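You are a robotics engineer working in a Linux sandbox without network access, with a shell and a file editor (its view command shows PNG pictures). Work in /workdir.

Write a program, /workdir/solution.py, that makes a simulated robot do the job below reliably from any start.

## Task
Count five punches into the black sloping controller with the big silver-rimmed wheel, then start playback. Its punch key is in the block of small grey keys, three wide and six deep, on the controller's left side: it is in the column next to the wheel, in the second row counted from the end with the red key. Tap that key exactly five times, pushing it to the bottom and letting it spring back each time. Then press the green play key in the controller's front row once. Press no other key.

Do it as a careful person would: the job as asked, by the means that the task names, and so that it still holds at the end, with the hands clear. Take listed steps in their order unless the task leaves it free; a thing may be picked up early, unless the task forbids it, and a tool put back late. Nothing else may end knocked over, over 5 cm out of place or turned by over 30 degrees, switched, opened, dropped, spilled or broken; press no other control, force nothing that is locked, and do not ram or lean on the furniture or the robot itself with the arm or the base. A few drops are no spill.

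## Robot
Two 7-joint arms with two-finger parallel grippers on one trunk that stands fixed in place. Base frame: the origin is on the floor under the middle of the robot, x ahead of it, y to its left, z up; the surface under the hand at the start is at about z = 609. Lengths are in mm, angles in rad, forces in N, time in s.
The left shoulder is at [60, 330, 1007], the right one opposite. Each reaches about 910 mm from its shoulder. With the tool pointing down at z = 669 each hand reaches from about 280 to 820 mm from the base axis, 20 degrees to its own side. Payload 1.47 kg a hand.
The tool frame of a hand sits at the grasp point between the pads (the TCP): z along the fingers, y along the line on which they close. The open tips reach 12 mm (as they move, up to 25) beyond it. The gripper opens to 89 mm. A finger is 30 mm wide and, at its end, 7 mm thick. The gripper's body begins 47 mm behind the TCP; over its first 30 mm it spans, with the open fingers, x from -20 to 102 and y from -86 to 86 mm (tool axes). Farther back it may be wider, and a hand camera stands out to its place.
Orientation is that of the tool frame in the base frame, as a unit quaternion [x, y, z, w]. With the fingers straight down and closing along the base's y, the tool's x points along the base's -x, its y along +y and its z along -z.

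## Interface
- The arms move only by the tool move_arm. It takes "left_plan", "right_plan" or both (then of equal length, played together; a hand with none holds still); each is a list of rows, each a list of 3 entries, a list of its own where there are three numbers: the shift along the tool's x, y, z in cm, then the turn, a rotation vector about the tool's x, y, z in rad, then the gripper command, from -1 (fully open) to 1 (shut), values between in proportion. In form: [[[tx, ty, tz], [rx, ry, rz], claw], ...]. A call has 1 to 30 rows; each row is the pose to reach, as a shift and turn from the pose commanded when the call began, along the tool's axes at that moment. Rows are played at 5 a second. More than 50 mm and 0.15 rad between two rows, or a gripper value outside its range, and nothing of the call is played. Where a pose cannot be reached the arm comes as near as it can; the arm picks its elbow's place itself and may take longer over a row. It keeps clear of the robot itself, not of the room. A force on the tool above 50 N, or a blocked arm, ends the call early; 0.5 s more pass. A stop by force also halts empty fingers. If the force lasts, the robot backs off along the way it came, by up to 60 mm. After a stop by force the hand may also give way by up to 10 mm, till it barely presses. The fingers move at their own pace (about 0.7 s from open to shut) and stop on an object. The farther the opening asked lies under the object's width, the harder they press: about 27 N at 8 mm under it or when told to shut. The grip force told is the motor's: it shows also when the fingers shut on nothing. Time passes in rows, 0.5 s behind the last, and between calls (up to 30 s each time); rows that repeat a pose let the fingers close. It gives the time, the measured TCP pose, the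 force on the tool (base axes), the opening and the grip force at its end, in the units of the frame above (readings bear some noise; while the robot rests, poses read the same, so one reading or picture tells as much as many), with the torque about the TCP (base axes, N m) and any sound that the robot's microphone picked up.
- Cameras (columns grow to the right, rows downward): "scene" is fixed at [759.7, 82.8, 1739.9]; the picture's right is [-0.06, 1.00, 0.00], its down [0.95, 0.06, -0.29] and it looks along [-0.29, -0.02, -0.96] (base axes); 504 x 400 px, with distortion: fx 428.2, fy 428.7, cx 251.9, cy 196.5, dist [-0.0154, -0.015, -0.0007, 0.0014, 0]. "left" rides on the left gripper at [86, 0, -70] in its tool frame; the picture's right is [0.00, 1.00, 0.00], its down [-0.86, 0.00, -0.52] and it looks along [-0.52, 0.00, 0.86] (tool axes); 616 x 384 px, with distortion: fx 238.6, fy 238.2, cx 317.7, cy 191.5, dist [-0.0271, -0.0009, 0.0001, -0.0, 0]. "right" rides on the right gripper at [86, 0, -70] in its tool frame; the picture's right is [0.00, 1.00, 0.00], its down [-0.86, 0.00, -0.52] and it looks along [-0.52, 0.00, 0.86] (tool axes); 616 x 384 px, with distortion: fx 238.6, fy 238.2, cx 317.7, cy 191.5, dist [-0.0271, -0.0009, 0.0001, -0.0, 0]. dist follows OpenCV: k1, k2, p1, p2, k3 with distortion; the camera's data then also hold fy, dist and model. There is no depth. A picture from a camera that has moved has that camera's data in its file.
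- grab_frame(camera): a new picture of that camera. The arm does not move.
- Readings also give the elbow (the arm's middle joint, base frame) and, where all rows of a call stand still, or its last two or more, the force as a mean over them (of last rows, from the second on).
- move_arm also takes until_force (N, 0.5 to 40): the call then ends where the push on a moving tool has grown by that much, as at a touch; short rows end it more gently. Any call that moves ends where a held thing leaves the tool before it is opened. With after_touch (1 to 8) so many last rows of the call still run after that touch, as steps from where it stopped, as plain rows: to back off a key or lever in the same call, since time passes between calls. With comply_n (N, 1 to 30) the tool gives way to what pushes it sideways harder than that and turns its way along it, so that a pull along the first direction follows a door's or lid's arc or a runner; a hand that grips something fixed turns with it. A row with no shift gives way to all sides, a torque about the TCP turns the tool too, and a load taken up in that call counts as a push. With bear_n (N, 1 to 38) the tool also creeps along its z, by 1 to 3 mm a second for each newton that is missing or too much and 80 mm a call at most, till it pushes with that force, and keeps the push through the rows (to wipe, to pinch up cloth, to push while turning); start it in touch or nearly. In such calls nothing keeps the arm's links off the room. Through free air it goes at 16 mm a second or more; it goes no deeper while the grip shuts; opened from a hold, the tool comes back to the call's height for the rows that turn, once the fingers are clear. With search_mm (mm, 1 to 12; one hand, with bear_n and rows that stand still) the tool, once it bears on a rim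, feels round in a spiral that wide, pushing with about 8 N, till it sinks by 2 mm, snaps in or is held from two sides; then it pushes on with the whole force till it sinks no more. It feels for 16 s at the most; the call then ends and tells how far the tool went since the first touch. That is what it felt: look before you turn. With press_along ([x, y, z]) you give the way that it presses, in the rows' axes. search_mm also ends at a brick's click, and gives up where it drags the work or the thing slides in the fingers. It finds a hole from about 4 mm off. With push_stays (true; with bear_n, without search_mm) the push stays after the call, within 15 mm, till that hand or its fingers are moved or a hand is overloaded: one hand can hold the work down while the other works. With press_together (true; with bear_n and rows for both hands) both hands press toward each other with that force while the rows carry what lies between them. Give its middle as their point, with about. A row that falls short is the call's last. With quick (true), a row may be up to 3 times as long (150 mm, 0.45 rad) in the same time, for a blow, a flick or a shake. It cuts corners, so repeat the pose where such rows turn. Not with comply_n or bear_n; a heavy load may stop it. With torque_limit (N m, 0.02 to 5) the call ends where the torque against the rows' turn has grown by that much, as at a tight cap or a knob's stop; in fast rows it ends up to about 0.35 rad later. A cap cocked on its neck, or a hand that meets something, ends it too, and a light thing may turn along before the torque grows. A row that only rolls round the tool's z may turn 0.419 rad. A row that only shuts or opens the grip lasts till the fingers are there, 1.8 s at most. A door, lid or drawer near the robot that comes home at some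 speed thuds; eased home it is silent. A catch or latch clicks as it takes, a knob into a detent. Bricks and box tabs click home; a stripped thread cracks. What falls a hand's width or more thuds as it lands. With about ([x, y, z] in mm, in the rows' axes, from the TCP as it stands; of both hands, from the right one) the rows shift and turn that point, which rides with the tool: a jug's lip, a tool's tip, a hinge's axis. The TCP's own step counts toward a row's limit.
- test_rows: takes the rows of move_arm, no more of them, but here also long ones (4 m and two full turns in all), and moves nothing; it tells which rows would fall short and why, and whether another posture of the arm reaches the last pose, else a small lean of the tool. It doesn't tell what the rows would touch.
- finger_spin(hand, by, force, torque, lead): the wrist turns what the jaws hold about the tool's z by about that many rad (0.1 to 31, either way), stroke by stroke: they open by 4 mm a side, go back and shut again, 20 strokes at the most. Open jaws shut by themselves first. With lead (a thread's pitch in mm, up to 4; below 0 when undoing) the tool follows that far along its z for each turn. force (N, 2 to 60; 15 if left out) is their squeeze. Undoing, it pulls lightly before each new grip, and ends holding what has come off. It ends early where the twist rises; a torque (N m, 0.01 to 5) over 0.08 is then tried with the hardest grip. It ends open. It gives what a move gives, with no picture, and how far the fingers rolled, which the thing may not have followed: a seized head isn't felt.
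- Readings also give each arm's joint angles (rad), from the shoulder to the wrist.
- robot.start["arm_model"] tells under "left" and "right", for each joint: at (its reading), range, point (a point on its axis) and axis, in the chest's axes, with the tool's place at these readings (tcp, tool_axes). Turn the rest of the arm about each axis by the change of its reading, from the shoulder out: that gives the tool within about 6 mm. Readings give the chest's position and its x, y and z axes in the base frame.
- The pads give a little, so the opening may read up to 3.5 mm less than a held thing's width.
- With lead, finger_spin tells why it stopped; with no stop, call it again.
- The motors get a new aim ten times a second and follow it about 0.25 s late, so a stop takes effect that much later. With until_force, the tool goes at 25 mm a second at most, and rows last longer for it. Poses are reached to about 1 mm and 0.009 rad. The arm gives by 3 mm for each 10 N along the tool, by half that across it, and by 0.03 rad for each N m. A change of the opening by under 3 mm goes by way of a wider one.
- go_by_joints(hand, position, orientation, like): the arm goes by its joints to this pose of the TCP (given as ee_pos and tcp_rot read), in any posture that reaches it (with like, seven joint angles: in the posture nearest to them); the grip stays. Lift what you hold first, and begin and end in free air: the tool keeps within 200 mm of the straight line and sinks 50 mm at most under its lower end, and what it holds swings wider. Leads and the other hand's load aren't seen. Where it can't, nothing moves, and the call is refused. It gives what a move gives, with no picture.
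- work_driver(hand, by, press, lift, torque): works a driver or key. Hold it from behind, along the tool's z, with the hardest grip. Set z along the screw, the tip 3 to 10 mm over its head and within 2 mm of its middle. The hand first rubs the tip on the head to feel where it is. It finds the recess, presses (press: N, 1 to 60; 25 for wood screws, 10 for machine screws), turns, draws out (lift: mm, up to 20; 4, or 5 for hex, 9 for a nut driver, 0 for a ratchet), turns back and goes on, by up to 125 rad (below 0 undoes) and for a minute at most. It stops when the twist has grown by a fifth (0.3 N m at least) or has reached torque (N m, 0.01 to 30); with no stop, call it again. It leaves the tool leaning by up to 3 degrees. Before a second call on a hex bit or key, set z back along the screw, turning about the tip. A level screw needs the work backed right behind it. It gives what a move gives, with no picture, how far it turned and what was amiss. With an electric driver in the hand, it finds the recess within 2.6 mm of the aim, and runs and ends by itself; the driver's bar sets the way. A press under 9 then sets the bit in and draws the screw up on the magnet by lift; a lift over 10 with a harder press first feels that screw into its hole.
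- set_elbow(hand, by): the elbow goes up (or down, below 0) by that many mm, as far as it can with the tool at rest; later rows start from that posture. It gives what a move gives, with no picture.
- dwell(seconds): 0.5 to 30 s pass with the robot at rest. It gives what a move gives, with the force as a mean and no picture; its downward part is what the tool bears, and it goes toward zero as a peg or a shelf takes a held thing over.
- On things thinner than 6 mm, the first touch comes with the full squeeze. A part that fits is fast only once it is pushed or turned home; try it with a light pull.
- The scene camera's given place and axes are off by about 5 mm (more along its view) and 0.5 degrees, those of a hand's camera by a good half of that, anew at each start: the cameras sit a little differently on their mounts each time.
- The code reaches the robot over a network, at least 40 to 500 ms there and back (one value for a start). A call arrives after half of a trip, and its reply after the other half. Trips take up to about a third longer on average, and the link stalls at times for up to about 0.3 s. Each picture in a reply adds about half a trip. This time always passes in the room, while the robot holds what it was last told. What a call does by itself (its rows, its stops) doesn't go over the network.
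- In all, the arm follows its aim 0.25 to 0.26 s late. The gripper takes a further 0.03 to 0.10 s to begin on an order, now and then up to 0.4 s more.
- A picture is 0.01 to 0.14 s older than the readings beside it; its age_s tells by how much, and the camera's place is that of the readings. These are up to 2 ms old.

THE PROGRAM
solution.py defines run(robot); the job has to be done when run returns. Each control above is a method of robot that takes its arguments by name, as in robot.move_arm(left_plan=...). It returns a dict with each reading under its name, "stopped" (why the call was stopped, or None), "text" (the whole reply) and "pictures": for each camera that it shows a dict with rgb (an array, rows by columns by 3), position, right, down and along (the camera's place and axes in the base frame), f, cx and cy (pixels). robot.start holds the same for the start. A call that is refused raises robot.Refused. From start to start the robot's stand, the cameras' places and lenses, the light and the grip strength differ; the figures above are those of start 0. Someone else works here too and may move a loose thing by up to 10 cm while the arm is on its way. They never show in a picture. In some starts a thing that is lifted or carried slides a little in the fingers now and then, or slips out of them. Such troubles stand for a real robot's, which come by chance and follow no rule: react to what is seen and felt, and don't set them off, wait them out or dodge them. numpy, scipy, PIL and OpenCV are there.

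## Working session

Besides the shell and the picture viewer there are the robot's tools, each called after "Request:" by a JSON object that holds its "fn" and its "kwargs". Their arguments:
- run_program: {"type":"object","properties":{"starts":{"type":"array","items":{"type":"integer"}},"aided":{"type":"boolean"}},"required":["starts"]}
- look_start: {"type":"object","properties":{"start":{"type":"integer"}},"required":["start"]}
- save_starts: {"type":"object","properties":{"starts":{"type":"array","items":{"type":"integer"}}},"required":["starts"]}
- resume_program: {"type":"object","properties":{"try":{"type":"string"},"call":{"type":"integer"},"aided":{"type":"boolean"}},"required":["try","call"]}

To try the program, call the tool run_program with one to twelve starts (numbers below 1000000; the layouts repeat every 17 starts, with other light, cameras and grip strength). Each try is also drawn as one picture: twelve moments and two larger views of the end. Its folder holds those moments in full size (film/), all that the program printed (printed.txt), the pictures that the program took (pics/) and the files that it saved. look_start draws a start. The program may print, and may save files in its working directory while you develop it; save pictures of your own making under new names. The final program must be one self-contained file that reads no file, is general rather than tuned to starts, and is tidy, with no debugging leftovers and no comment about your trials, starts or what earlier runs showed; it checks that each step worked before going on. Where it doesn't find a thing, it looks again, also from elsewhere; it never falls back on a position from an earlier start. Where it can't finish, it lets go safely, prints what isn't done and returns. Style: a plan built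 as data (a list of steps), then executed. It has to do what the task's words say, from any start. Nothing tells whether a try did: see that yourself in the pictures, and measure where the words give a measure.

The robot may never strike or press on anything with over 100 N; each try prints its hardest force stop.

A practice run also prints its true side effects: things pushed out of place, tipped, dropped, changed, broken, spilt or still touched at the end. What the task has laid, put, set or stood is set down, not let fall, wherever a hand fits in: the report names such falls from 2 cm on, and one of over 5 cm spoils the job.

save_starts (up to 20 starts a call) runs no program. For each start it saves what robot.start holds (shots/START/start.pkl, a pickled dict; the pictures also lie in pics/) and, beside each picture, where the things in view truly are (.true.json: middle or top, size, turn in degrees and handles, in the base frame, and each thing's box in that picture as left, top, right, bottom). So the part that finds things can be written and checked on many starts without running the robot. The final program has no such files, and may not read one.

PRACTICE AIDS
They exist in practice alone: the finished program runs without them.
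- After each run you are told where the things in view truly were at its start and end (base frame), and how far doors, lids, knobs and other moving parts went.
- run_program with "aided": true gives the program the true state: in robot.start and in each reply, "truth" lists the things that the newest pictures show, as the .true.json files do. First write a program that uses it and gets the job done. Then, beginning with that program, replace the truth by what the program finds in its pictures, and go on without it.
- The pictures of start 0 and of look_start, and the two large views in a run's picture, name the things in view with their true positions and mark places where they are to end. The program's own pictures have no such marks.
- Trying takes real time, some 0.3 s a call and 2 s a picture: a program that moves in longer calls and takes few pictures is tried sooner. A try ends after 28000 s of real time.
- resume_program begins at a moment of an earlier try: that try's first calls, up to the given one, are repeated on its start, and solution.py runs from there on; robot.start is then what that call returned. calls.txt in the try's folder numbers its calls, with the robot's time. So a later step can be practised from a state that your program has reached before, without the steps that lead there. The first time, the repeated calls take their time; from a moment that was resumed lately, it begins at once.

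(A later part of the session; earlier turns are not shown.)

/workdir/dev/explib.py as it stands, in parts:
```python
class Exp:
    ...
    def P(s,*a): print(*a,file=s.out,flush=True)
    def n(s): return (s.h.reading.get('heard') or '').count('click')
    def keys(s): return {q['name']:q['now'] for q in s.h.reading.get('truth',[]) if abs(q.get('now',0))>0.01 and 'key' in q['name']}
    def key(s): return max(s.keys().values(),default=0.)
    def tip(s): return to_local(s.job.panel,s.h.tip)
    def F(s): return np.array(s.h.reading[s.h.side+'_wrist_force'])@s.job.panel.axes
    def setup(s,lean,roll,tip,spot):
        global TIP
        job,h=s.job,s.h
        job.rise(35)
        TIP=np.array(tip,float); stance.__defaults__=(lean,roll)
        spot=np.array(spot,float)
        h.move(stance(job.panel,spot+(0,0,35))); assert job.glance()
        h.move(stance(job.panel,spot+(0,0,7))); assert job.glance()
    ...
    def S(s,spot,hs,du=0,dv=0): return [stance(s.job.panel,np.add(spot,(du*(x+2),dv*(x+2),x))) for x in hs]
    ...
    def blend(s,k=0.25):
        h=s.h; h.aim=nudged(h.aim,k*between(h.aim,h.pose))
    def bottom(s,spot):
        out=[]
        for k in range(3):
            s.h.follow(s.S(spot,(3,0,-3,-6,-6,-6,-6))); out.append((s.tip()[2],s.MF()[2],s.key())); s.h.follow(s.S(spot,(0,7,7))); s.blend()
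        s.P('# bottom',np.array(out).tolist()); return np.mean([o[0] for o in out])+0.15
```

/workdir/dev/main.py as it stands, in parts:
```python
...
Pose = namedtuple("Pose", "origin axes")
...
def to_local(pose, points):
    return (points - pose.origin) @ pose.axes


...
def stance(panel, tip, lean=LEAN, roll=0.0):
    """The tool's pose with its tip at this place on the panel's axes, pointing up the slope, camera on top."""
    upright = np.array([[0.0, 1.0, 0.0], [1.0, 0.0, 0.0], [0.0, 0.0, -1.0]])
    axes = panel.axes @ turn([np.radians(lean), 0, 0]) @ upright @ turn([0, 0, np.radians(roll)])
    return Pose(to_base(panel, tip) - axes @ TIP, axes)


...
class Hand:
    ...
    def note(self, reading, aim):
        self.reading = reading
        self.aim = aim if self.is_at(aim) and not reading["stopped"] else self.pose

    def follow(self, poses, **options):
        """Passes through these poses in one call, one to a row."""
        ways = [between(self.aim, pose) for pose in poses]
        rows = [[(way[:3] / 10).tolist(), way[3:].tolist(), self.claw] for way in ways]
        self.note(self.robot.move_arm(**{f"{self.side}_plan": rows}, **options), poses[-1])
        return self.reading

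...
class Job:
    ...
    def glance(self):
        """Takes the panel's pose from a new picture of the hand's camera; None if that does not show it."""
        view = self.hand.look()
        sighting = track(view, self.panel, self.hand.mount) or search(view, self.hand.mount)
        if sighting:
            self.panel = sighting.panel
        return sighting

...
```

```bash
cd /workdir; cat > dev/exp13.py <<'EOF'

def run(robot):
    e=Exp(robot); z=np.zeros(3); h=e.h; job=e.job
    e.setup(35.,-35.,(-15,-7,25),z)
    for k in range(4): h.follow(e.S(z,(10,7,7))); e.blend(0.4)
    b=e.bottom(z); p0=job.panel
    J=lambda: np.array(h.reading[h.side+'_joint angles'])
    q0=J()
    def gj(x,like):
        p=e.S(z,(x,))[0]; t=h.reading['time_s']
        h.note(robot.go_by_joints(hand=h.side,position=p.origin.tolist(),orientation=Rotation.from_matrix(p.axes).as_quat().tolist(),like=like.tolist()),p)
        e.P(f'{x-b:5.1f} n={e.n()} dt={h.reading["time_s"]-t:.2f}',np.round(e.tip()-(0,0,b),1),e.F(),np.round((J()-q0)*1000).astype(int),e.keys(),h.reading['stopped'] or '')
    for top in (5,10,20):
        for k in range(12):
            gj(b+top,q0); gj(b-2.5,q0)
            if k==0: e.P(h.reading['text'][:900])
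        gj(b+10,q0); old=job.panel; assert job.glance(); e.P('# moved',to_local(old,job.panel.origin))
        job.panel=Pose(np.r_[job.panel.origin[:2],p0.origin[2]],job.panel.axes)
EOF
cat dev/main.py dev/explib.py dev/exp13.py > solution.py; cat runs/01[3-7]_start2/exp.txt | head -0; ls runs/*/disp.png
```

```text
runs/017_start2/disp.png
```

Request:
{"fn": "run_program", "kwargs": {"starts": [2], "aided": true}}

```text
start 2: the program ran to its end; ended at 112 s after 105 calls; force stops 1, the hardest at 50 N; side effects: none; picture: runs/023_start2/film.png
truly, at the start (base frame, mm): punch key middle [763.0, -24.0, 861.0], slid to -0.0 (shut 0.0, open 2.0); play key middle [731.0, -59.0, 847.0], slid to -0.0 (shut 0.0, open 2.0); trackpad middle [635.0, 149.0, 784.0], turned -87.0 degrees; c two piano key middle [488.0, 103.0, 670.0], turned to -0.0 degrees (shut 0.0, open 3.0); c sharp two piano key middle [523.0, 91.0, 678.0], turned to -0.0 degrees (shut 0.0, open 3.0); synth power switch middle [613.0, 160.0, 702.0], turned to 14.0 degrees (shut -14.0, open 14.0); d two piano key middle [487.0, 78.0, 670.0], turned to -0.0 degrees (shut 0.0, open 3.0); d sharp two piano key middle [523.0, 64.0, 678.0], turned to -0.0 degrees (shut 0.0, open 3.0); e two piano key middle [488.0, 52.0, 670.0], turned to -0.0 degrees (shut 0.0, open 3.0); record key middle [717.0, -10.0, 847.0], slid to -0.0 (shut 0.0, open 2.0); f two piano key middle [487.0, 33.0, 670.0], turned to -0.0 degrees (shut 0.0, open 3.0); drop key middle [740.0, 2.0, 856.0], slid to -0.0 (shut 0.0, open 2.0); f sharp two piano key middle [523.0, 22.0, 678.0], turned to -0.0 degrees (shut 0.0, open 3.0); pitch wheel middle [616.0, 101.0, 685.0], turned to 0.0 degrees (shut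 -35.0, open 35.0); trim key middle [755.0, 6.0, 861.0], slid to -0.0 (shut 0.0, open 2.0); g two piano key middle [486.0, 8.0, 670.0], turned to -0.0 degrees (shut 0.0, open 3.0)
truly, at the end (base frame, mm): play key middle [739.0, -57.0, 847.0], slid to -0.0 (shut 0.0, open 2.0); nudge key middle [769.0, -8.0, 861.0], slid to -0.0 (shut 0.0, open 2.0); replace key middle [754.0, -12.0, 856.0], slid to -0.0 (shut 0.0, open 2.0); touch key middle [787.0, -20.0, 867.0], slid to -0.0 (shut 0.0, open 2.0); write key middle [783.0, -5.0, 867.0], slid to -0.0 (shut 0.0, open 2.0); trim key middle [765.0, 7.0, 861.0], slid to -0.0 (shut 0.0, open 2.0); drop key middle [750.0, 4.0, 856.0], slid to -0.0 (shut 0.0, open 2.0); read key middle [779.0, 11.0, 867.0], slid to -0.0 (shut 0.0, open 2.0); stop key middle [733.0, -32.0, 847.0], slid to -0.0 (shut 0.0, open 2.0); solo key middle [802.0, -17.0, 872.0], slid to -0.0 (shut 0.0, open 2.0); controller mute key middle [798.0, -1.0, 872.0], slid to -0.0 (shut 0.0, open 2.0); record key middle [727.0, -8.0, 847.0], slid to -0.0 (shut 0.0, open 2.0); arm key middle [794.0, 15.0, 872.0], slid to -0.0 (shut 0.0, open 2.0); bars key middle [816.0, -13.0, 877.0], slid to -0.0 (shut 0.0, open 2.0); jog wheel middle [793.0, -71.0, 870.0], turned to -0.0 degrees (shut 0.0, open 360.0); click key middle [813.0, 3.0, 877.0], slid to -0.0 (shut 0.0, open 2.0)
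truly, parts that move: punch key slides from 0 (shut) to 2 (open) mm: -0 at the start, -0 to 1.5 on the way, -0 at the end; play key slides from 0 (shut) to 2 (open) mm: -0 at the start, -0 to -0 on the way, -0 at the end; c two piano key turns from 0 (shut) to 3 (open) degrees: -0 at the start, -0 to -0 on the way, -0 at the end; c sharp two piano key turns from 0 (shut) to 3 (open) degrees: -0 at the start, -0 to -0 on the way, -0 at the end; synth power switch turns from -14 (shut) to 14 (open) degrees: 14 at the start, 14 to 14 on the way, 14 at the end; d two piano key turns from 0 (shut) to 3 (open) degrees: -0 at the start, -0 to -0 on the way, -0 at the end; d sharp two piano key turns from 0 (shut) to 3 (open) degrees: -0 at the start, -0 to -0 on the way, -0 at the end; e two piano key turns from 0 (shut) to 3 (open) degrees: -0 at the start, -0 to -0 on the way, -0 at the end
```

```bash
cd /workdir; cat runs/023_start2/exp.txt; cat runs/017_start2/exp.txt
```

```text
# bottom [[-2.6844154417934645, 5.082884757497376, 1.5], [-2.6517602816013786, 3.4236389954198594, 1.5], [-2.5702099773566145, 4.009658262523164, 1.5]]
  5.0 n=0 dt=0.80 [-0.4  0.3  4.9] [0.5 0.3 0. ] [ -4   4  13   7   7 -21 -11] {} 
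 -2.5 n=1 dt=0.80 [0.2 0.5 0. ] [0.4 0.6 2.8] [-14  -7  40   3 -34 -42  15] {'punch key': 1.5} 
time_s: 48.8
left_ee_pos: [753.4, -24.3, 887.3]
left_tcp_rot: [0.804, 0.385, 0.447, 0.078]
left_wrist_force: [-0.2, -0.5, 2.8]
left_wrist_torque: [-0.02, -0.02, -0.01]
left_width: 0.3
left_grasp_force: 23.0
left_joint angles: [1.309, 1.396, -1.285, 1.288, 0.723, 0.517, 1.361]
left_elbow: [182.3, 61.1, 1043.7]
right_ee_pos: [356.7, -321.3, 1129.3]
right_tcp_rot: [0.0, 1.0, 0.0, 0.0]
right_wrist_force: [-0.5, -0.7, -0.1]
right_wrist_torque: [0.02, 0.0, 0.02]
right_width: 88.9
right_grasp_force: 0.1
right_joint angles: [0.99, -0.764, -0.562, 2.077, -0.384, 1.735, -2.642]
right_elbow: [-11.4, -488.4, 1249.7]
chest position: [0.0, -0.1, 1007.0]
chest axes: [[1.0, 0.0, 0.0001], [0.0, 1.0, 0.0], [-0.0001, 0.0, 1.0]]
heard: click
  5.0 n=0 dt=0.80 [ 0.4 -0.2  5. ] [ 0.1 -0.4  0.1] [ -7 -15  37   8 -38 -34  12] {} 
 -2.5 n=1 dt=0.80 [-0.3  0.7 -0.1] [-1.3 -0.7  3.5] [-16  -8  42   1 -38 -41  17] {'punch key': 1.5} 
  5.0 n=0 dt=0.70 [-0.1 -0.4  4.1] [-0.1 -1.6  0.1] [ -7 -17  39  10 -41 -35  14] {} 
 -2.5 n=1 dt=0.80 [ 0.5 -0.  -0.3] [-0.6 -1.   2.8] [-16 -10  44   1 -40 -41  17] {'punch key': 1.5} 
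  5.0 n=0 dt=0.80 [-0.2 -0.1  4.4] [-0.7  0.6  0.7] [ -7 -19  40  12 -43 -37  14] {} 
 -2.5 n=1 dt=0.80 [ 0.8  0.1 -0.2] [ 0.1 -0.1  2.8] [-16 -10  46   1 -43 -42  19] {'punch key': 1.5} 
  5.0 n=0 dt=1.00 [-0.1  0.3  5.3] [ 0.2  0.2 -0.3] [ -7 -22  42  12 -47 -37  14] {} 
 -2.5 n=1 dt=0.70 [ 0.2  0.4 -0.3] [-0.4  0.6  3.2] [-17 -12  46   1 -47 -42  21] {'punch key': 1.5} 
  5.0 n=0 dt=0.80 [-0.7 -0.3  4.3] [-1.   1.2 -0.3] [ -7 -22  44  15 -48 -41  15] {} 
 -2.5 n=1 dt=0.80 [-0.   0.3 -0.1] [-1.2 -1.3  2.7] [-17 -14  47   3 -50 -42  22] {'punch key': 1.5} 
  5.0 n=0 dt=0.80 [-0.4  0.3  4.6] [ 0.6  0.7 -0. ] [-11 -22  46  10 -54 -39  19] {} 
 -2.5 n=1 dt=0.80 [ 0.3 -0.  -0.5] [-0.9 -1.2  4.2] [-16 -15  51   5 -52 -46  22] {'punch key': 1.5} 
  5.0 n=0 dt=0.70 [-0.4  0.   4.7] [ 0.2 -0.3 -0. ] [ -9 -26  47  14 -55 -41  19] {} 
 -2.5 n=1 dt=0.80 [ 0.2  0.5 -0.2] [-0.7 -0.5  3.5] [-17 -15  51   3 -55 -46  26] {'punch key': 1.5} 
  5.0 n=0 dt=0.80 [ 0.3 -0.2  4.1] [ 0.4  1.1 -1. ] [-11 -24  49  10 -59 -41  22] {} 
 -2.5 n=1 dt=0.80 [ 0.   0.5 -0.2] [-0.2 -1.6  2.6] [-17 -17  53   3 -59 -46  26] {'punch key': 1.5} 
  5.0 n=0 dt=0.80 [ 0.4 -0.4  4.4] [ 0.7  1.1 -0.1] [-11 -28  51  12 -62 -41  22] {} 
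 -2.5 n=1 dt=0.80 [ 0.4  0.3 -0.3] [-0.9 -1.4  3.2] [-19 -19  54   3 -62 -46  28] {'punch key': 1.5} 
  5.0 n=0 dt=0.80 [-0.2  0.2  4.4] [-0.7  0.4 -0.6] [-11 -29  53  12 -64 -42  24] {} 
 -2.5 n=1 dt=0.80 [ 0.5  0.1 -0.3] [0.6 0.5 3.5] [-17 -19  56   7 -64 -51  29] {'punch key': 1.5} 
  5.0 n=0 dt=0.70 [-0.6  0.1  4.4] [ 0.4 -0.2 -0.5] [-11 -29  54  14 -68 -44  24] {} 
 -2.5 n=1 dt=0.80 [ 0.5 -0.1  0.1] [-0.2  0.1  2.1] [-17 -21  58   7 -66 -51  29] {'punch key': 1.5} 
 10.0 n=0 dt=0.80 [ 0.1 -0.7  9.6] [-0.4  0.9 -1. ] [ -2 -40  51  22 -73 -39  24] {} 
# moved [ 0.   1.3 -0.1]
 10.0 n=0 dt=1.40 [-0.4 -0.2  9.9] [ 1.  -0.2 -0. ] [ -7 -40  51  19 -73 -41  22] {} 
 -2.5 n=1 dt=0.80 [ 0.   0.3 -0. ] [-0.4 -0.2  4.3] [-23 -22  60   1 -73 -51  33] {'punch key': 1.5} 
time_s: 69.2
left_ee_pos: [754.5, -23.9, 887.2]
left_tcp_rot: [0.804, 0.385, 0.446, 0.077]
left_wrist_force: [-1.6, 0.0, 4.0]
left_wrist_torque: [-0.03, -0.04, -0.03]
left_width: 0.3
left_grasp_force: 22.6
left_joint angles: [1.3, 1.381, -1.265, 1.286, 0.684, 0.508, 1.379]
left_elbow: [184.4, 65.2, 1044.5]
right_ee_pos: [356.6, -321.3, 1129.3]
right_tcp_rot: [0.0, 1.0, 0.0, 0.0]
right_wrist_force: [-0.7, 0.4, 0.4]
right_wrist_torque: [0.02, 0.03, 0.02]
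right_width: 88.9
right_grasp_force: 0.0
right_joint angles: [0.99, -0.764, -0.562, 2.077, -0.384, 1.735, -2.642]
right_elbow: [-11.4, -488.4, 1249.7]
chest position: [0.0, -0.1, 1007.0]
chest axes: [[1.0, 0.0, 0.0001], [0.0, 1.0, 0.0], [-0.0001, 0.0, 1.0]]
heard: click
 10.0 n=0 dt=0.80 [ 0.3 -0.5  9.5] [-0.  -0.1  1.2] [ -4 -24  35  14 -41 -30   8] {} 
 -2.5 n=2 dt=0.80 [ 0.3  0.8 -0.2] [ 0.1 -0.6  2.6] [-19  -8  42  -2 -40 -42  19] {'punch key': 1.5} 
 10.0 n=0 dt=0.80 [-0.  -0.3  9.2] [ 0.1 -0.2 -0.3] [ -5 -28  39  12 -47 -32  10] {} 
 -2.5 n=1 dt=0.80 [-0.2  0.4 -0.1] [-1.  -0.1  3. ] [-19 -10  46  -2 -47 -41  21] {'punch key': 1.5} 
 10.0 n=0 dt=0.80 [-0.2 -0.4  9.5] [-0.2  0.8 -0.3] [ -5 -29  40  15 -52 -34  12] {} 
 -2.5 n=2 dt=0.80 [0.  0.5 0. ] [1.2 1.  1.6] [-21 -12  49   0 -50 -46  22] {'punch key': 1.5} 
 10.0 n=0 dt=0.80 [-0.5 -0.4  9.8] [-0.7  0.2 -0.2] [ -5 -33  42  15 -57 -34  15] {} 
 -2.5 n=1 dt=0.80 [ 0.2 -0.  -0. ] [-0.5  0.   3.2] [-19 -14  51   1 -55 -46  26] {'punch key': 1.5} 
 10.0 n=0 dt=0.80 [-0.1  0.4  9.8] [ 0.6 -0.3  0.9] [ -9 -35  46  12 -62 -35  19] {} 
 -2.5 n=1 dt=0.80 [ 0.2 -0.1 -0.2] [-0.8 -0.6  3.8] [-21 -17  54   0 -61 -46  28] {'punch key': 1.5} 
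 10.0 n=0 dt=0.80 [-0.2  0.  10. ] [0.7 0.  0.6] [ -7 -36  47  15 -68 -37  19] {} 
 -2.5 n=1 dt=0.70 [-0.2  0.6 -0.5] [-1.3  0.2  4.2] [-23 -19  56   0 -66 -48  29] {'punch key': 1.5} 
 10.0 n=0 dt=1.00 [-0.3  0.1  9.6] [-0.2 -1.  -0.1] [ -9 -38  51  14 -71 -39  22] {} 
 -2.5 n=1 dt=0.80 [ 0.8 -0.2 -0.4] [-0.2 -0.3  3.5] [-23 -21  60  -2 -71 -49  35] {'punch key': 1.5} 
 10.0 n=0 dt=0.90 [ 0.1 -0.2  9.7] [ 0.6 -0.2  0.4] [ -5 -24  33  12 -41 -30   8] {} 
 -2.5 n=1 dt=0.80 [-0.4  0.6 -0.3] [-1.7  1.4  2.9] [-19  -7  42  -4 -41 -39  21] {'punch key': 1.5} 
 10.0 n=0 dt=1.00 [0.  0.5 9.5] [-0.5 -0.   0.1] [ -7 -26  37  10 -47 -30  12] {} 
 -2.5 n=1 dt=0.80 [ 0.4  0.3 -0.4] [-0.7 -1.   3.4] [-21 -10  46  -4 -47 -41  21] {'punch key': 1.5} 
 10.0 n=0 dt=0.80 [-0.3 -0.1 10.1] [-0.  -0.5  0.2] [ -5 -31  40  14 -52 -34  12] {} 
 -2.5 n=1 dt=0.70 [ 0.1 -0.1 -0.4] [-0.7 -0.8  3.3] [-21 -12  49  -2 -50 -42  22] {'punch key': 1.5} 
 10.0 n=0 dt=0.80 [-0.   0.1 10. ] [0.7 0.2 1. ] [ -5 -33  42  14 -57 -34  15] {} 
 -2.5 n=1 dt=0.90 [-0.3  0.6 -0.5] [-0.6 -0.   2.6] [-21 -14  51   0 -55 -46  24] {'punch key': 1.5} 
 10.0 n=0 dt=0.70 [-0.5 -0.2  9.4] [-0.3  0.5 -0.4] [ -5 -35  46  17 -61 -37  17] {} 
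# moved [ 0.3  1.8 -0.4]
 20.0 n=0 dt=1.50 [ 0.2 -0.9 19.7] [-0.1  0.6 -0.6] [  3 -54  44  27 -64 -37  -2] {} 
 -2.5 n=1 dt=0.80 [0.6 0.5 0. ] [-0.6 -0.9  3.6] [-30 -21  63  -4 -62 -56  19] {'punch key': 1.5} 
time_s: 90.2
left_ee_pos: [756.6, -24.1, 887.3]
left_tcp_rot: [0.806, 0.382, 0.446, 0.079]
left_wrist_force: [-2.1, 0.1, 3.1]
left_wrist_torque: [-0.01, 0.04, -0.01]
left_width: 0.3
left_grasp_force: 23.0
left_joint angles: [1.293, 1.382, -1.262, 1.281, 0.695, 0.503, 1.365]
left_elbow: [186.9, 63.1, 1047.7]
right_ee_pos: [356.6, -321.3, 1129.3]
right_tcp_rot: [0.0, 1.0, 0.0, 0.0]
right_wrist_force: [0.7, -0.5, 0.1]
right_wrist_torque: [0.01, -0.03, 0.03]
right_width: 88.9
right_grasp_force: 0.0
right_joint angles: [0.99, -0.764, -0.562, 2.077, -0.384, 1.735, -2.642]
right_elbow: [-11.4, -488.4, 1249.7]
chest position: [0.0, -0.1, 1007.0]
chest axes: [[1.0, 0.0, 0.0001], [0.0, 1.0, 0.0], [-0.0001, 0.0, 1.0]]
heard: click
 20.0 n=0 dt=0.90 [-0.5  0.3 19.7] [ 0.1 -0.2 -0.4] [ -2 -59  49  26 -73 -41   1] {} 
 -2.5 n=1 dt=0.90 [ 0.3  0.7 -0.2] [-0.6 -0.3  2.8] [-26  -8  47  -7 -34 -48   5] {'punch key': 1.5} 
 20.0 n=0 dt=0.90 [ 0.1 -0.1 20. ] [ 0.3 -0.4  0.3] [  3 -47  33  24 -45 -32 -11] {} 
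 -2.5 n=3 dt=0.90 [ 1.7  0.1 -0.2] [1.2 0.7 3.4] [-28 -12  53  -9 -43 -51  12] {'punch key': 1.5} 
 20.0 n=0 dt=0.90 [-0.5 -0.3 19.1] [-0.3  0.3 -0. ] [  2 -50  40  26 -54 -35  -7] {} 
 -2.5 n=2 dt=1.10 [-1.2  0.2  0.2] [0.2 0.7 1.1] [-24 -19  56   1 -54 -53  14] {'punch key': 1.5} stopped (left hand): the force on the tool passed its limit at 50 N (the readings are from after the stop); the commanded pose is now the measured one
 20.0 n=0 dt=0.80 [-0.5 -0.5 18.5] [ 1.  -0.6 -1.1] [  0 -50  42  22 -66 -32   1] {} 
 -2.5 n=1 dt=0.80 [-0.4  1.1 -0.2] [-0.6  0.7  3. ] [-30 -19  58  -6 -64 -53  22] {'punch key': 1.5} 
 20.0 n=0 dt=1.00 [-0.2 -0.1 19.7] [ 0.  -0.1  0.8] [ -2 -56  46  22 -75 -35   7] {} 
 -2.5 n=1 dt=0.80 [ 0.6  0.5 -0.1] [0.6 0.7 3.2] [-31 -22  63  -7 -73 -53  26] {'punch key': 1.5} 
 20.0 n=0 dt=0.90 [-0.4 -0.2 19.6] [-0.2 -0.2 -0.1] [  3 -43  32  22 -47 -27  -7] {} 
 -2.5 n=2 dt=0.90 [ 0.1 -0.1 -0.3] [0.2 1.3 2.6] [-24 -10  49  -6 -45 -46  14] {'punch key': 1.5} 
 20.0 n=0 dt=0.90 [-0.   0.3 19.3] [-0.1 -1.2 -0.6] [  0 -47  37  21 -55 -30  -2] {} 
 -2.5 n=1 dt=0.90 [-0.4  0.8 -0.7] [-0.7 -0.1  2.6] [-28 -14  54  -7 -54 -49  17] {'punch key': 1.5} 
 20.0 n=0 dt=0.80 [-1.1 -0.4 19.1] [ 0.2 -0.1  0.8] [  2 -52  42  26 -64 -35   0] {} 
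 -2.5 n=1 dt=0.80 [-0.1  0.5 -0.7] [-1.9  0.   3. ] [-28 -19  60  -2 -61 -56  19] {'punch key': 1.5} 
 20.0 n=0 dt=0.90 [-0.4  0.3 19.7] [-0.4  0.2 -0.3] [  0 -57  47  27 -71 -41   3] {} 
 -2.5 n=1 dt=0.90 [ 0.7 -0.5 -1.2] [-0.1 -0.8  1.7] [-30 -21  67  -4 -69 -60  24] {'punch key': 1.5} 
 20.0 n=0 dt=0.90 [-0.5  0.4 20.1] [-0.7  0.4  0.5] [  3 -45  33  26 -47 -34 -11] {} 
 -2.5 n=3 dt=0.80 [ 1.1 -0.4 -1.7] [ 0.6 -0.8  1.3] [-28 -10  53  -7 -45 -51  12] {'punch key': 1.5} 
 20.0 n=0 dt=1.00 [-0.5 -0.6 20. ] [-0.3  0.1  0.7] [  3 -50  39  29 -55 -37  -6] {} 
 -2.5 n=4 dt=1.60 [-0.4 -0.3 -2.3] [ 0.5 -2.7  1.6] [-28 -15  61  -2 -52 -56  12] {'punch key': 1.3} 
 10.0 n=1 dt=1.50 [ 0.1  0.2 10.4] [-0.2 -0.8 -0. ] [-12 -36  49  12 -61 -44   7] {} 
# moved [ 1.6  5.5 -1.7]
1 1 1
2 1 2
3 1 3
4 3 6
5 2 8
6 2 10
7 2 12
8 1 13
9 3 16
10 1 17
11 1 18
12 2 20
13 1 21
14 1 22
```

View /workdir/runs/017_start2/disp.png

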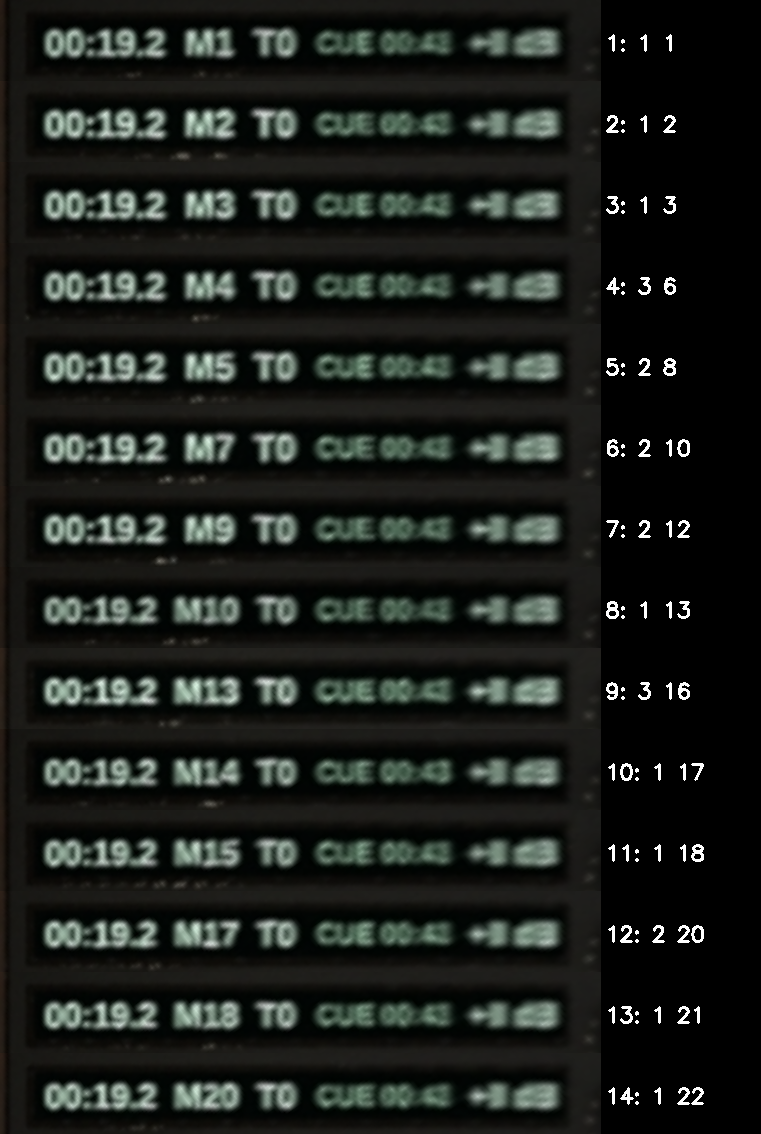

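```bash
cd /workdir; cat >> dev/explib.py <<'EOF'
    def J(s): return np.array(s.h.reading[s.h.side+'_joint angles'])
    def gj(s,place,like=None):
        p=stance(s.job.panel,place); h=s.h
        h.note(s.job.robot.go_by_joints(hand=h.side,position=p.origin.tolist(),orientation=Rotation.from_matrix(p.axes).as_quat().tolist(),**({} if like is None else dict(like=like.tolist()))),p)
        return s.n()
    def reaim(s,p0):
        job=s.job; old=job.panel; assert job.glance(); m=to_local(old,job.panel.origin); s.P('# moved',m)
        job.panel=Pose(np.r_[job.panel.origin[:2],p0.origin[2]],job.panel.axes)
EOF
cat > dev/exp14.py <<'EOF'

def run(robot):
    e=Exp(robot); z=np.zeros(3); h=e.h; job=e.job
    e.rng=np.random.default_rng(int(abs(job.panel.origin[1])*1000))
    e.setup(35.,-35.,(-15,-7,25),z)
    for k in range(4): h.follow(e.S(z,(10,7,7))); e.blend(0.4)
    b=e.bottom(z); p0=job.panel
    e.P('# q',e.J().round(2).tolist())
    for k in range(30):
        top=e.rng.choice([2.7,3.7,5.,7.]); e.gj((0,0,b+top),e.J())
        for i in range(8):
            depth=e.rng.uniform(1.2,3.5); q0=e.J(); t0=e.tip()
            nd=e.gj((0,0,b-depth),e.J()); t=e.tip(); f=e.F(); st=bool(h.reading['stopped']); key=e.key(); q1=e.J()
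            nu=e.gj((0,0,b+top),e.J()); st+=bool(h.reading['stopped'])
            e.P(f'{depth:.2f} {top} {key} {nd} {nu} {int(st)}',*np.round(t-(0,0,b),2),*np.round(f,1),*np.round(t0-(0,0,b),2),*np.round(e.tip()-(0,0,b),2),*np.round((q1-q0)*1000).astype(int),e.key())
        e.gj((0,0,b+9),e.J()); e.reaim(p0)
    e.P('# q',e.J().round(2).tolist())
EOF
cat dev/main.py dev/explib.py dev/exp14.py > solution.py
cat > dev/an14.py <<'EOF'
import sys,glob,numpy as np
np.set_printoptions(precision=1,suppress=True,linewidth=200)
A=[]
for d in sorted(glob.glob(sys.argv[1])):
    L=open(d+'/exp.txt').read().split('\n'); print(d,L[0][:200]); print(*[l for l in L if l.startswith('# q')]); a=np.loadtxt(d+'/exp.txt'); A.append(a)
    print('  n',len(a),'down multi',(a[:,3]>1).sum(),'zero',(a[:,3]==0).sum(),'up',(a[:,4]>0).sum(),'stops',a[:,5].sum(),'tip',a[:,6:9].mean(0),a[:,6:9].std(0))
    print('  moved',np.sum([np.array(l[9:-1].split(),float) for l in L if l.startswith('# moved')],0))
a=np.vstack(A)
E=np.linspace(a[:,0].min(),a[:,0].max()+1e-6,6); print(E)
for name,col,bad in (('down',1,a[:,3]>1),('up',1,a[:,4]>0),('not bottomed',1,a[:,2]<1.45)):
    print(name)
    for s in np.unique(a[:,col]):
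        print('  ',s,*[f"{bad[m].sum():2d}/{m.sum():2d}" for lo,hi in zip(E,E[1:]) for m in [(a[:,col]==s)&(a[:,0]>=lo)&(a[:,0]<hi)]],f"all {bad[a[:,col]==s].sum()}/{(a[:,col]==s).sum()}")
print('force',[a[(a[:,0]>=lo)&(a[:,0]<hi),9:12].mean(0) for lo,hi in zip(E,E[1:])])
EOF
```

```text
(no output)
```

Request:
{"fn": "run_program", "kwargs": {"starts": [0,1,2], "aided": true}}

```text
start 0: the program ran to its end; ended at 618 s after 597 calls; force stops 0; side effects: none; picture: runs/024_start0/film.png
truly, at the start (base frame, mm): play key middle [781.0, -9.0, 847.0], slid to -0.0 (shut 0.0, open 2.0); space key middle [670.0, -230.0, 789.0], slid to -0.0 (shut 0.0, open 2.0); alt key middle [671.0, -159.0, 789.0], slid to -0.0 (shut 0.0, open 2.0); meta key middle [671.0, -133.0, 789.0], slid to -0.0 (shut 0.0, open 2.0); alt key middle [669.0, -300.0, 789.0], slid to -0.0 (shut 0.0, open 2.0); letter b key middle [690.0, -221.0, 791.0], slid to -0.0 (shut 0.0, open 2.0); letter v key middle [690.0, -203.0, 791.0], slid to -0.0 (shut 0.0, open 2.0); letter n key middle [690.0, -240.0, 791.0], slid to -0.0 (shut 0.0, open 2.0); letter c key middle [690.0, -184.0, 791.0], slid to -0.0 (shut 0.0, open 2.0); letter m key middle [689.0, -259.0, 791.0], slid to -0.0 (shut 0.0, open 2.0); ctrl key middle [671.0, -107.0, 789.0], slid to -0.0 (shut 0.0, open 2.0); menu key middle [669.0, -326.0, 789.0], slid to -0.0 (shut 0.0, open 2.0); letter x key middle [690.0, -165.0, 791.0], slid to -0.0 (shut 0.0, open 2.0); comma key middle [689.0, -278.0, 791.0], slid to -0.0 (shut 0.0, open 2.0); letter z key middle [691.0, -146.0, 791.0], slid to -0.0 (shut 0.0, open 2.0); full stop key middle [689.0, -297.0, 791.0], slid to -0.0 (shut 0.0, open 2.0)
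truly, at the end (base frame, mm): play key middle [799.0, -7.0, 847.0], slid to -0.0 (shut 0.0, open 2.0); nudge key middle [830.0, 41.0, 861.0], slid to -0.0 (shut 0.0, open 2.0); controller shift key middle [819.0, 22.0, 856.0], slid to -0.0 (shut 0.0, open 2.0); replace key middle [816.0, 38.0, 856.0], slid to -0.0 (shut 0.0, open 2.0); write key middle [845.0, 44.0, 867.0], slid to -0.0 (shut 0.0, open 2.0); trim key middle [827.0, 57.0, 861.0], slid to -0.0 (shut 0.0, open 2.0); drop key middle [812.0, 53.0, 856.0], slid to -0.0 (shut 0.0, open 2.0); read key middle [842.0, 60.0, 867.0], slid to -0.0 (shut 0.0, open 2.0); solo key middle [863.0, 32.0, 872.0], slid to -0.0 (shut 0.0, open 2.0); controller mute key middle [860.0, 48.0, 872.0], slid to -0.0 (shut 0.0, open 2.0); stop key middle [794.0, 18.0, 847.0], slid to -0.0 (shut 0.0, open 2.0); arm key middle [856.0, 63.0, 872.0], slid to -0.0 (shut 0.0, open 2.0); record key middle [788.0, 43.0, 847.0], slid to -0.0 (shut 0.0, open 2.0); bars key middle [878.0, 35.0, 877.0], slid to -0.0 (shut 0.0, open 2.0); click key middle [875.0, 51.0, 877.0], slid to -0.0 (shut 0.0, open 2.0); jog wheel middle [853.0, -22.0, 870.0], turned to -0.0 degrees (shut 0.0, open 360.0)
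truly, parts that move: play key slides from 0 (shut) to 2 (open) mm: -0 at the start, -0 to -0 on the way, -0 at the end; space key slides from 0 (shut) to 2 (open) mm: -0 at the start, -0 to -0 on the way, -0 at the end; alt key slides from 0 (shut) to 2 (open) mm: -0 at the start, -0 to -0 on the way, -0 at the end; meta key slides from 0 (shut) to 2 (open) mm: -0 at the start, -0 to -0 on the way, -0 at the end; letter b key slides from 0 (shut) to 2 (open) mm: -0 at the start, -0 to -0 on the way, -0 at the end; letter v key slides from 0 (shut) to 2 (open) mm: -0 at the start, -0 to -0 on the way, -0 at the end; letter n key slides from 0 (shut) to 2 (open) mm: -0 at the start, -0 to -0 on the way, -0 at the end; letter c key slides from 0 (shut) to 2 (open) mm: -0 at the start, -0 to -0 on the way, -0 at the end

start 1: the program ran to its end; ended at 487 s after 597 calls; force stops 0; side effects: none; picture: runs/024_start1/film.png
truly, at the start (base frame, mm): play key middle [731.0, -9.0, 847.0], slid to -0.0 (shut 0.0, open 2.0); alt key middle [621.0, -159.0, 789.0], slid to -0.0 (shut 0.0, open 2.0); meta key middle [621.0, -133.0, 789.0], slid to -0.0 (shut 0.0, open 2.0); ctrl key middle [621.0, -107.0, 789.0], slid to -0.0 (shut 0.0, open 2.0); space key middle [620.0, -230.0, 789.0], slid to -0.0 (shut 0.0, open 2.0); letter x key middle [640.0, -165.0, 791.0], slid to -0.0 (shut 0.0, open 2.0); letter z key middle [641.0, -146.0, 791.0], slid to -0.0 (shut 0.0, open 2.0); letter c key middle [640.0, -184.0, 791.0], slid to -0.0 (shut 0.0, open 2.0); shift key middle [641.0, -115.0, 791.0], slid to -0.0 (shut 0.0, open 2.0); letter v key middle [640.0, -203.0, 791.0], slid to -0.0 (shut 0.0, open 2.0); letter b key middle [640.0,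 -221.0, 791.0], slid to -0.0 (shut 0.0, open 2.0); letter s key middle [659.0, -156.0, 793.0], slid to -0.0 (shut 0.0, open 2.0); letter n key middle [640.0, -240.0, 791.0], slid to -0.0 (shut 0.0, open 2.0); letter d key middle [658.0, -175.0, 793.0], slid to -0.0 (shut 0.0, open 2.0); letter a key middle [659.0, -137.0, 793.0], slid to -0.0 (shut 0.0, open 2.0); letter f key middle [658.0, -193.0, 793.0], slid to -0.0 (shut 0.0, open 2.0)
truly, at the end (base frame, mm): punch key middle [785.0, 25.0, 861.0], slid to -0.0 (shut 0.0, open 2.0); play key middle [750.0, -7.0, 847.0], slid to -0.0 (shut 0.0, open 2.0); nudge key middle [781.0, 41.0, 861.0], slid to -0.0 (shut 0.0, open 2.0); controller shift key middle [770.0, 22.0, 856.0], slid to -0.0 (shut 0.0, open 2.0); replace key middle [767.0, 38.0, 856.0], slid to -0.0 (shut 0.0, open 2.0); write key middle [796.0, 44.0, 867.0], slid to -0.0 (shut 0.0, open 2.0); trim key middle [778.0, 57.0, 861.0], slid to -0.0 (shut 0.0, open 2.0); drop key middle [763.0, 53.0, 856.0], slid to -0.0 (shut 0.0, open 2.0); read key middle [793.0, 60.0, 867.0], slid to -0.0 (shut 0.0, open 2.0); solo key middle [814.0, 32.0, 872.0], slid to -0.0 (shut 0.0, open 2.0); controller mute key middle [811.0, 47.0, 872.0], slid to -0.0 (shut 0.0, open 2.0); stop key middle [745.0, 18.0, 847.0], slid to -0.0 (shut 0.0, open 2.0); arm key middle [807.0, 63.0, 872.0], slid to -0.0 (shut 0.0, open 2.0); record key middle [739.0, 43.0, 847.0], slid to -0.0 (shut 0.0, open 2.0); bars key middle [829.0, 35.0, 877.0], slid to -0.0 (shut 0.0, open 2.0); click key middle [826.0, 51.0, 877.0], slid to -0.0 (shut 0.0, open 2.0)
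truly, parts that move: play key slides from 0 (shut) to 2 (open) mm: -0 at the start, -0 to -0 on the way, -0 at the end; alt key slides from 0 (shut) to 2 (open) mm: -0 at the start, -0 to -0 on the way, -0 at the end; meta key slides from 0 (shut) to 2 (open) mm: -0 at the start, -0 to -0 on the way, -0 at the end; ctrl key slides from 0 (shut) to 2 (open) mm: -0 at the start, -0 to -0 on the way, -0 at the end; space key slides from 0 (shut) to 2 (open) mm: -0 at the start, -0 to -0 on the way, -0 at the end; letter x key slides from 0 (shut) to 2 (open) mm: -0 at the start, -0 to -0 on the way, -0 at the end; letter z key slides from 0 (shut) to 2 (open) mm: -0 at the start, -0 to -0 on the way, -0 at the end; letter c key slides from 0 (shut) to 2 (open) mm: -0 at the start, -0 to -0 on the way, -0 at the end

start 2: the program ran to its end; ended at 497 s after 597 calls; force stops 0; side effects: none; picture: runs/024_start2/film.png
truly, at the start (base frame, mm): punch key middle [763.0, -24.0, 861.0], slid to -0.0 (shut 0.0, open 2.0); play key middle [731.0, -59.0, 847.0], slid to -0.0 (shut 0.0, open 2.0); trackpad middle [635.0, 149.0, 784.0], turned -87.0 degrees; c two piano key middle [488.0, 103.0, 670.0], turned to -0.0 degrees (shut 0.0, open 3.0); c sharp two piano key middle [523.0, 91.0, 678.0], turned to -0.0 degrees (shut 0.0, open 3.0); synth power switch middle [613.0, 160.0, 702.0], turned to 14.0 degrees (shut -14.0, open 14.0); d two piano key middle [487.0, 78.0, 670.0], turned to -0.0 degrees (shut 0.0, open 3.0); d sharp two piano key middle [523.0, 64.0, 678.0], turned to -0.0 degrees (shut 0.0, open 3.0); e two piano key middle [488.0, 52.0, 670.0], turned to -0.0 degrees (shut 0.0, open 3.0); record key middle [717.0, -10.0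, 847.0], slid to -0.0 (shut 0.0, open 2.0); f two piano key middle [487.0, 33.0, 670.0], turned to -0.0 degrees (shut 0.0, open 3.0); drop key middle [740.0, 2.0, 856.0], slid to -0.0 (shut 0.0, open 2.0); f sharp two piano key middle [523.0, 22.0, 678.0], turned to -0.0 degrees (shut 0.0, open 3.0); pitch wheel middle [616.0, 101.0, 685.0], turned to 0.0 degrees (shut -35.0, open 35.0); trim key middle [755.0, 6.0, 861.0], slid to -0.0 (shut 0.0, open 2.0); g two piano key middle [486.0, 8.0, 670.0], turned to -0.0 degrees (shut 0.0, open 3.0)
truly, at the end (base frame, mm): play key middle [757.0, -55.0, 847.0], slid to -0.0 (shut 0.0, open 2.0); nudge key middle [790.0, -9.0, 861.0], slid to -0.0 (shut 0.0, open 2.0); controller shift key middle [778.0, -27.0, 856.0], slid to -0.0 (shut 0.0, open 2.0); replace key middle [775.0, -11.0, 856.0], slid to -0.0 (shut 0.0, open 2.0); touch key middle [808.0, -22.0, 867.0], slid to -0.0 (shut 0.0, open 2.0); write key middle [805.0, -6.0, 867.0], slid to -0.0 (shut 0.0, open 2.0); trim key middle [787.0, 7.0, 861.0], slid to -0.0 (shut 0.0, open 2.0); drop key middle [773.0, 4.0, 856.0], slid to -0.0 (shut 0.0, open 2.0); read key middle [802.0, 10.0, 867.0], slid to -0.0 (shut 0.0, open 2.0); solo key middle [823.0, -19.0, 872.0], slid to -0.0 (shut 0.0, open 2.0); controller mute key middle [820.0, -3.0, 872.0], slid to -0.0 (shut 0.0, open 2.0); stop key middle [753.0, -30.0, 847.0], slid to -0.0 (shut 0.0, open 2.0); arm key middle [817.0, 12.0, 872.0], slid to -0.0 (shut 0.0, open 2.0); record key middle [748.0, -5.0, 847.0], slid to -0.0 (shut 0.0, open 2.0); bars key middle [838.0, -16.0, 877.0], slid to -0.0 (shut 0.0, open 2.0); click key middle [835.0, -1.0, 877.0], slid to -0.0 (shut 0.0, open 2.0)
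truly, parts that move: punch key slides from 0 (shut) to 2 (open) mm: -0 at the start, -0 to 1.5 on the way, -0 at the end; play key slides from 0 (shut) to 2 (open) mm: -0 at the start, -0 to -0 on the way, -0 at the end; c two piano key turns from 0 (shut) to 3 (open) degrees: -0 at the start, -0 to -0 on the way, -0 at the end; c sharp two piano key turns from 0 (shut) to 3 (open) degrees: -0 at the start, -0 to -0 on the way, -0 at the end; synth power switch turns from -14 (shut) to 14 (open) degrees: 14 at the start, 14 to 14 on the way, 14 at the end; d two piano key turns from 0 (shut) to 3 (open) degrees: -0 at the start, -0 to -0 on the way, -0 at the end; d sharp two piano key turns from 0 (shut) to 3 (open) degrees: -0 at the start, -0 to -0 on the way, -0 at the end; e two piano key turns from 0 (shut) to 3 (open) degrees: -0 at the start, -0 to -0 on the way, -0 at the end
```

```bash
cd /workdir; python dev/an14.py 'runs/024_*'; head -30 runs/024_start2/exp.txt
```

```text
runs/024_start0 # bottom [[-3.3383025433481572, 4.089542713184521, 0.0], [-3.3793732190449153, 4.155689304600164, 0.0], [-3.4095729304702824, 4.8098872163311155, 0.0]]
# q [1.0, 1.1, -0.85, 1.24, -0.1, 0.39, 1.73] # q [0.93, 1.14, -0.83, 1.17, 0.0, 0.35, 1.59]
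  n 240 down multi 2 zero 0 up 17 stops 0.0 tip [ 0.5  0.3 -0. ] [0.2 0.3 0.2]
  moved [ 5.1 19.4 -3.6]
runs/024_start1 # bottom [[-3.0276810632007924, 4.05483461653336, 0.0], [-3.1454910334661963, 4.608517329128162, 0.0], [-3.09844576997734, 4.0760921925252225, 0.0]]
# q [1.2, 1.03, -0.97, 1.52, -0.03, 0.3, 1.73] # q [1.15, 1.08, -0.96, 1.47, 0.14, 0.24, 1.53]
  n 240 down multi 1 zero 0 up 3 stops 0.0 tip [ 0.4  0.5 -0. ] [0.4 0.3 0.2]
  moved [ 5.6 19.8 -5.6]
runs/024_start2 # bottom [[-2.5524586117880927, 3.3141014323730613, 1.5], [-3.080606610533309, 4.450212398020571, 1.5], [-2.8886663728620103, 3.9649551915566583, 1.5]]
# q [1.33, 1.4, -1.32, 1.3, 0.76, 0.54, 1.33] # q [1.14, 1.2, -1.0, 1.26, 0.29, 0.35, 1.46]
  n 240 down multi 2 zero 0 up 2 stops 0.0 tip [ 0.3  0.3 -0.1] [0.3 0.3 0.2]
  moved [ 6.7 29.8 -2.2]
[1.2 1.7 2.1 2.6 3.  3.5]
down
   2.7  2/38  0/35  0/30  1/27  0/30 all 3/160
   3.7  0/46  0/55  0/34  0/48  0/41 all 0/224
   5.0  1/31  1/40  0/32  0/41  0/32 all 2/176
   7.0  0/38  0/28  0/38  0/31  0/25 all 0/160
up
   2.7  2/38  2/35  1/30  1/27  0/30 all 6/160
   3.7  3/46  0/55  6/34  2/48  1/41 all 12/224
   5.0  0/31  2/40  0/32  2/41  0/32 all 4/176
   7.0  0/38  0/28  0/38  0/31  0/25 all 0/160
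not bottomed
   2.7 28/38 27/35 18/30 19/27 20/30 all 112/160
   3.7 38/46 42/55 22/34 35/48 31/41 all 168/224
   5.0 14/31 26/40 20/32 28/41 24/32 all 112/176
   7.0 20/38 15/28 24/38 17/31 12/25 all 88/160
force [array([-0. ,  0.1,  2.3]), array([-0.3, -0.1,  2.7]), array([-0.4, -0.3,  3.1]), array([-0.7, -0.6,  3.5]), array([-0.8, -0.7,  4. ])]
# bottom [[-2.5524586117880927, 3.3141014323730613, 1.5], [-3.080606610533309, 4.450212398020571, 1.5], [-2.8886663728620103, 3.9649551915566583, 1.5]]
# q [1.33, 1.4, -1.32, 1.3, 0.76, 0.54, 1.33]
1.58 2.7 1.5 2 0 0 -0.29 -0.0 0.06 -0.1 -0.9 2.3 -0.34 0.03 2.88 -0.51 0.02 2.13 -9 -16 28 1 -43 -19 25 0.0
1.82 2.7 1.5 1 0 0 0.27 0.61 -0.03 -0.1 0.8 2.6 -0.51 0.02 2.13 -0.13 -0.22 2.33 -6 -8 19 -1 -37 -14 23 0.0
1.85 2.7 1.5 1 0 0 0.38 0.25 0.18 -0.2 0.5 2.9 -0.13 -0.22 2.33 -0.56 -0.45 2.3 -3 5 4 -3 2 -3 4 0.0
3.29 2.7 1.5 1 0 0 0.57 0.29 0.06 -1.3 0.1 3.8 -0.56 -0.45 2.3 0.01 -0.55 2.13 -7 7 2 -9 -1 -3 6 0.0
2.67 2.7 1.5 1 0 0 0.53 0.53 0.09 0.6 0.8 3.6 0.01 -0.55 2.13 0.1 -0.4 2.07 -3 5 3 -5 2 -5 2 0.0
3.19 2.7 1.5 1 0 0 0.27 0.65 -0.16 -0.2 -0.6 4.2 0.1 -0.4 2.07 -0.14 0.05 2.13 -5 5 1 -3 2 -6 3 0.0
1.56 2.7 1.5 1 0 0 0.2 0.14 0.1 -1.5 0.1 2.5 -0.14 0.05 2.13 -0.15 -0.5 2.21 -5 5 1 -5 0 -2 3 0.0
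1.63 2.7 1.5 1 0 0 0.2 0.35 0.25 -0.8 0.8 2.6 -0.15 -0.5 2.21 -0.1 -0.19 2.11 -3 5 2 -6 0 -4 5 0.0
# moved [0.  0.1 0.3]
3.34 7.0 1.5 1 0 0 0.95 0.44 -0.42 -0.4 -0.4 3.3 0.08 -0.01 6.91 -0.37 0.32 6.58 -14 13 7 -14 2 -9 7 0.0
2.33 7.0 1.5 1 0 0 0.99 -0.16 -0.21 -0.5 -0.4 4.2 -0.37 0.32 6.58 -0.73 -0.11 6.94 -9 12 6 -12 1 -7 9 0.0
2.70 7.0 1.5 1 0 0 0.23 0.19 -0.41 -1.7 -0.4 3.8 -0.73 -0.11 6.94 -0.64 0.23 7.03 -14 16 5 -15 2 -6 10 0.0
1.59 7.0 1.5 1 0 0 0.2 -0.3 -0.06 -0.3 -0.2 3.9 -0.64 0.23 7.03 0.16 -0.15 7.27 -10 14 5 -12 1 -5 8 0.0
2.27 7.0 1.5 1 0 0 -0.09 0.13 -0.09 -0.4 -1.1 2.2 0.16 -0.15 7.27 -0.21 0.14 6.53 -11 14 7 -9 2 -9 7 0.0
1.30 7.0 1.5 1 0 0 0.54 -0.17 0.0 -0.1 -0.6 2.1 -0.21 0.14 6.53 -0.46 0.12 6.86 -9 13 7 -11 2 -7 7 0.0
3.45 7.0 1.5 1 0 0 0.66 -0.22 -0.58 -0.9 -0.6 5.4 -0.46 0.12 6.86 -0.41 0.23 6.2 -11 14 6 -12 2 -9 8 0.0
2.35 7.0 1.5 1 0 0 0.76 -0.29 -0.48 -1.1 -0.8 2.5 -0.41 0.23 6.2 -0.34 0.31 6.8 -9 12 7 -10 2 -7 7 0.0
# moved [ 0.1  1.4 -0.2]
1.52 5.0 1.5 1 0 0 0.53 -0.06 0.07 0.2 -1.4 3.7 0.3 -0.09 5.03 -0.22 0.22 4.28 -9 9 5 -7 2 -5 5 0.0
1.46 5.0 1.5 1 0 0 0.88 -0.25 0.14 0.0 0.4 2.2 -0.22 0.22 4.28 -0.52 -0.3 4.59 -6 7 4 -7 0 -7 3 0.0
1.95 5.0 1.5 1 0 0 0.46 0.08 0.13 -0.6 -1.3 3.9 -0.52 -0.3 4.59 0.07 -0.44 4.83 -9 8 4 -11 0 -5 5 0.0
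1.94 5.0 1.5 1 0 0 -0.04 -0.03 0.05 -0.9 -1.2 3.4 0.07 -0.44 4.83 -0.73 -0.0 4.06 -7 10 4 -9 0 -5 6 0.0
2.10 5.0 1.5 1 0 0 -0.06 0.48 0.2 -0.7 -1.6 3.1 -0.73 -0.0 4.06 -0.57 0.16 4.41 -8 9 3 -11 -2 -4 7 0.0
2.46 5.0 1.5 1 0 0 0.39 0.51 0.02 0.2 0.1 3.9 -0.57 0.16 4.41 -0.71 -0.14 4.09 -7 11 3 -9 2 -7 5 0.0
1.60 5.0 1.5 1 0 0 0.86 0.23 0.19 1.0 0.3 2.5 -0.71 -0.14 4.09 -0.19 -0.37 4.49 -8 9 2 -9 0 -5 5 0.0
2.93 5.0 1.5 1 0 0 0.23 0.15 -0.53 -1.3 -2.1 3.8 -0.19 -0.37 4.49 -0.39 0.26 4.49 -8 11 4 -12 0 -5 5 0.0
# moved [0.2 0.4 0.1]
2.32 5.0 1.5 1 0 0 0.42 0.58 0.08 0.0 0.2 2.7 -0.36 -0.25 5.42 -0.5 -0.26 4.04 -10 11 5 -14 0 -4 7 0.0
```

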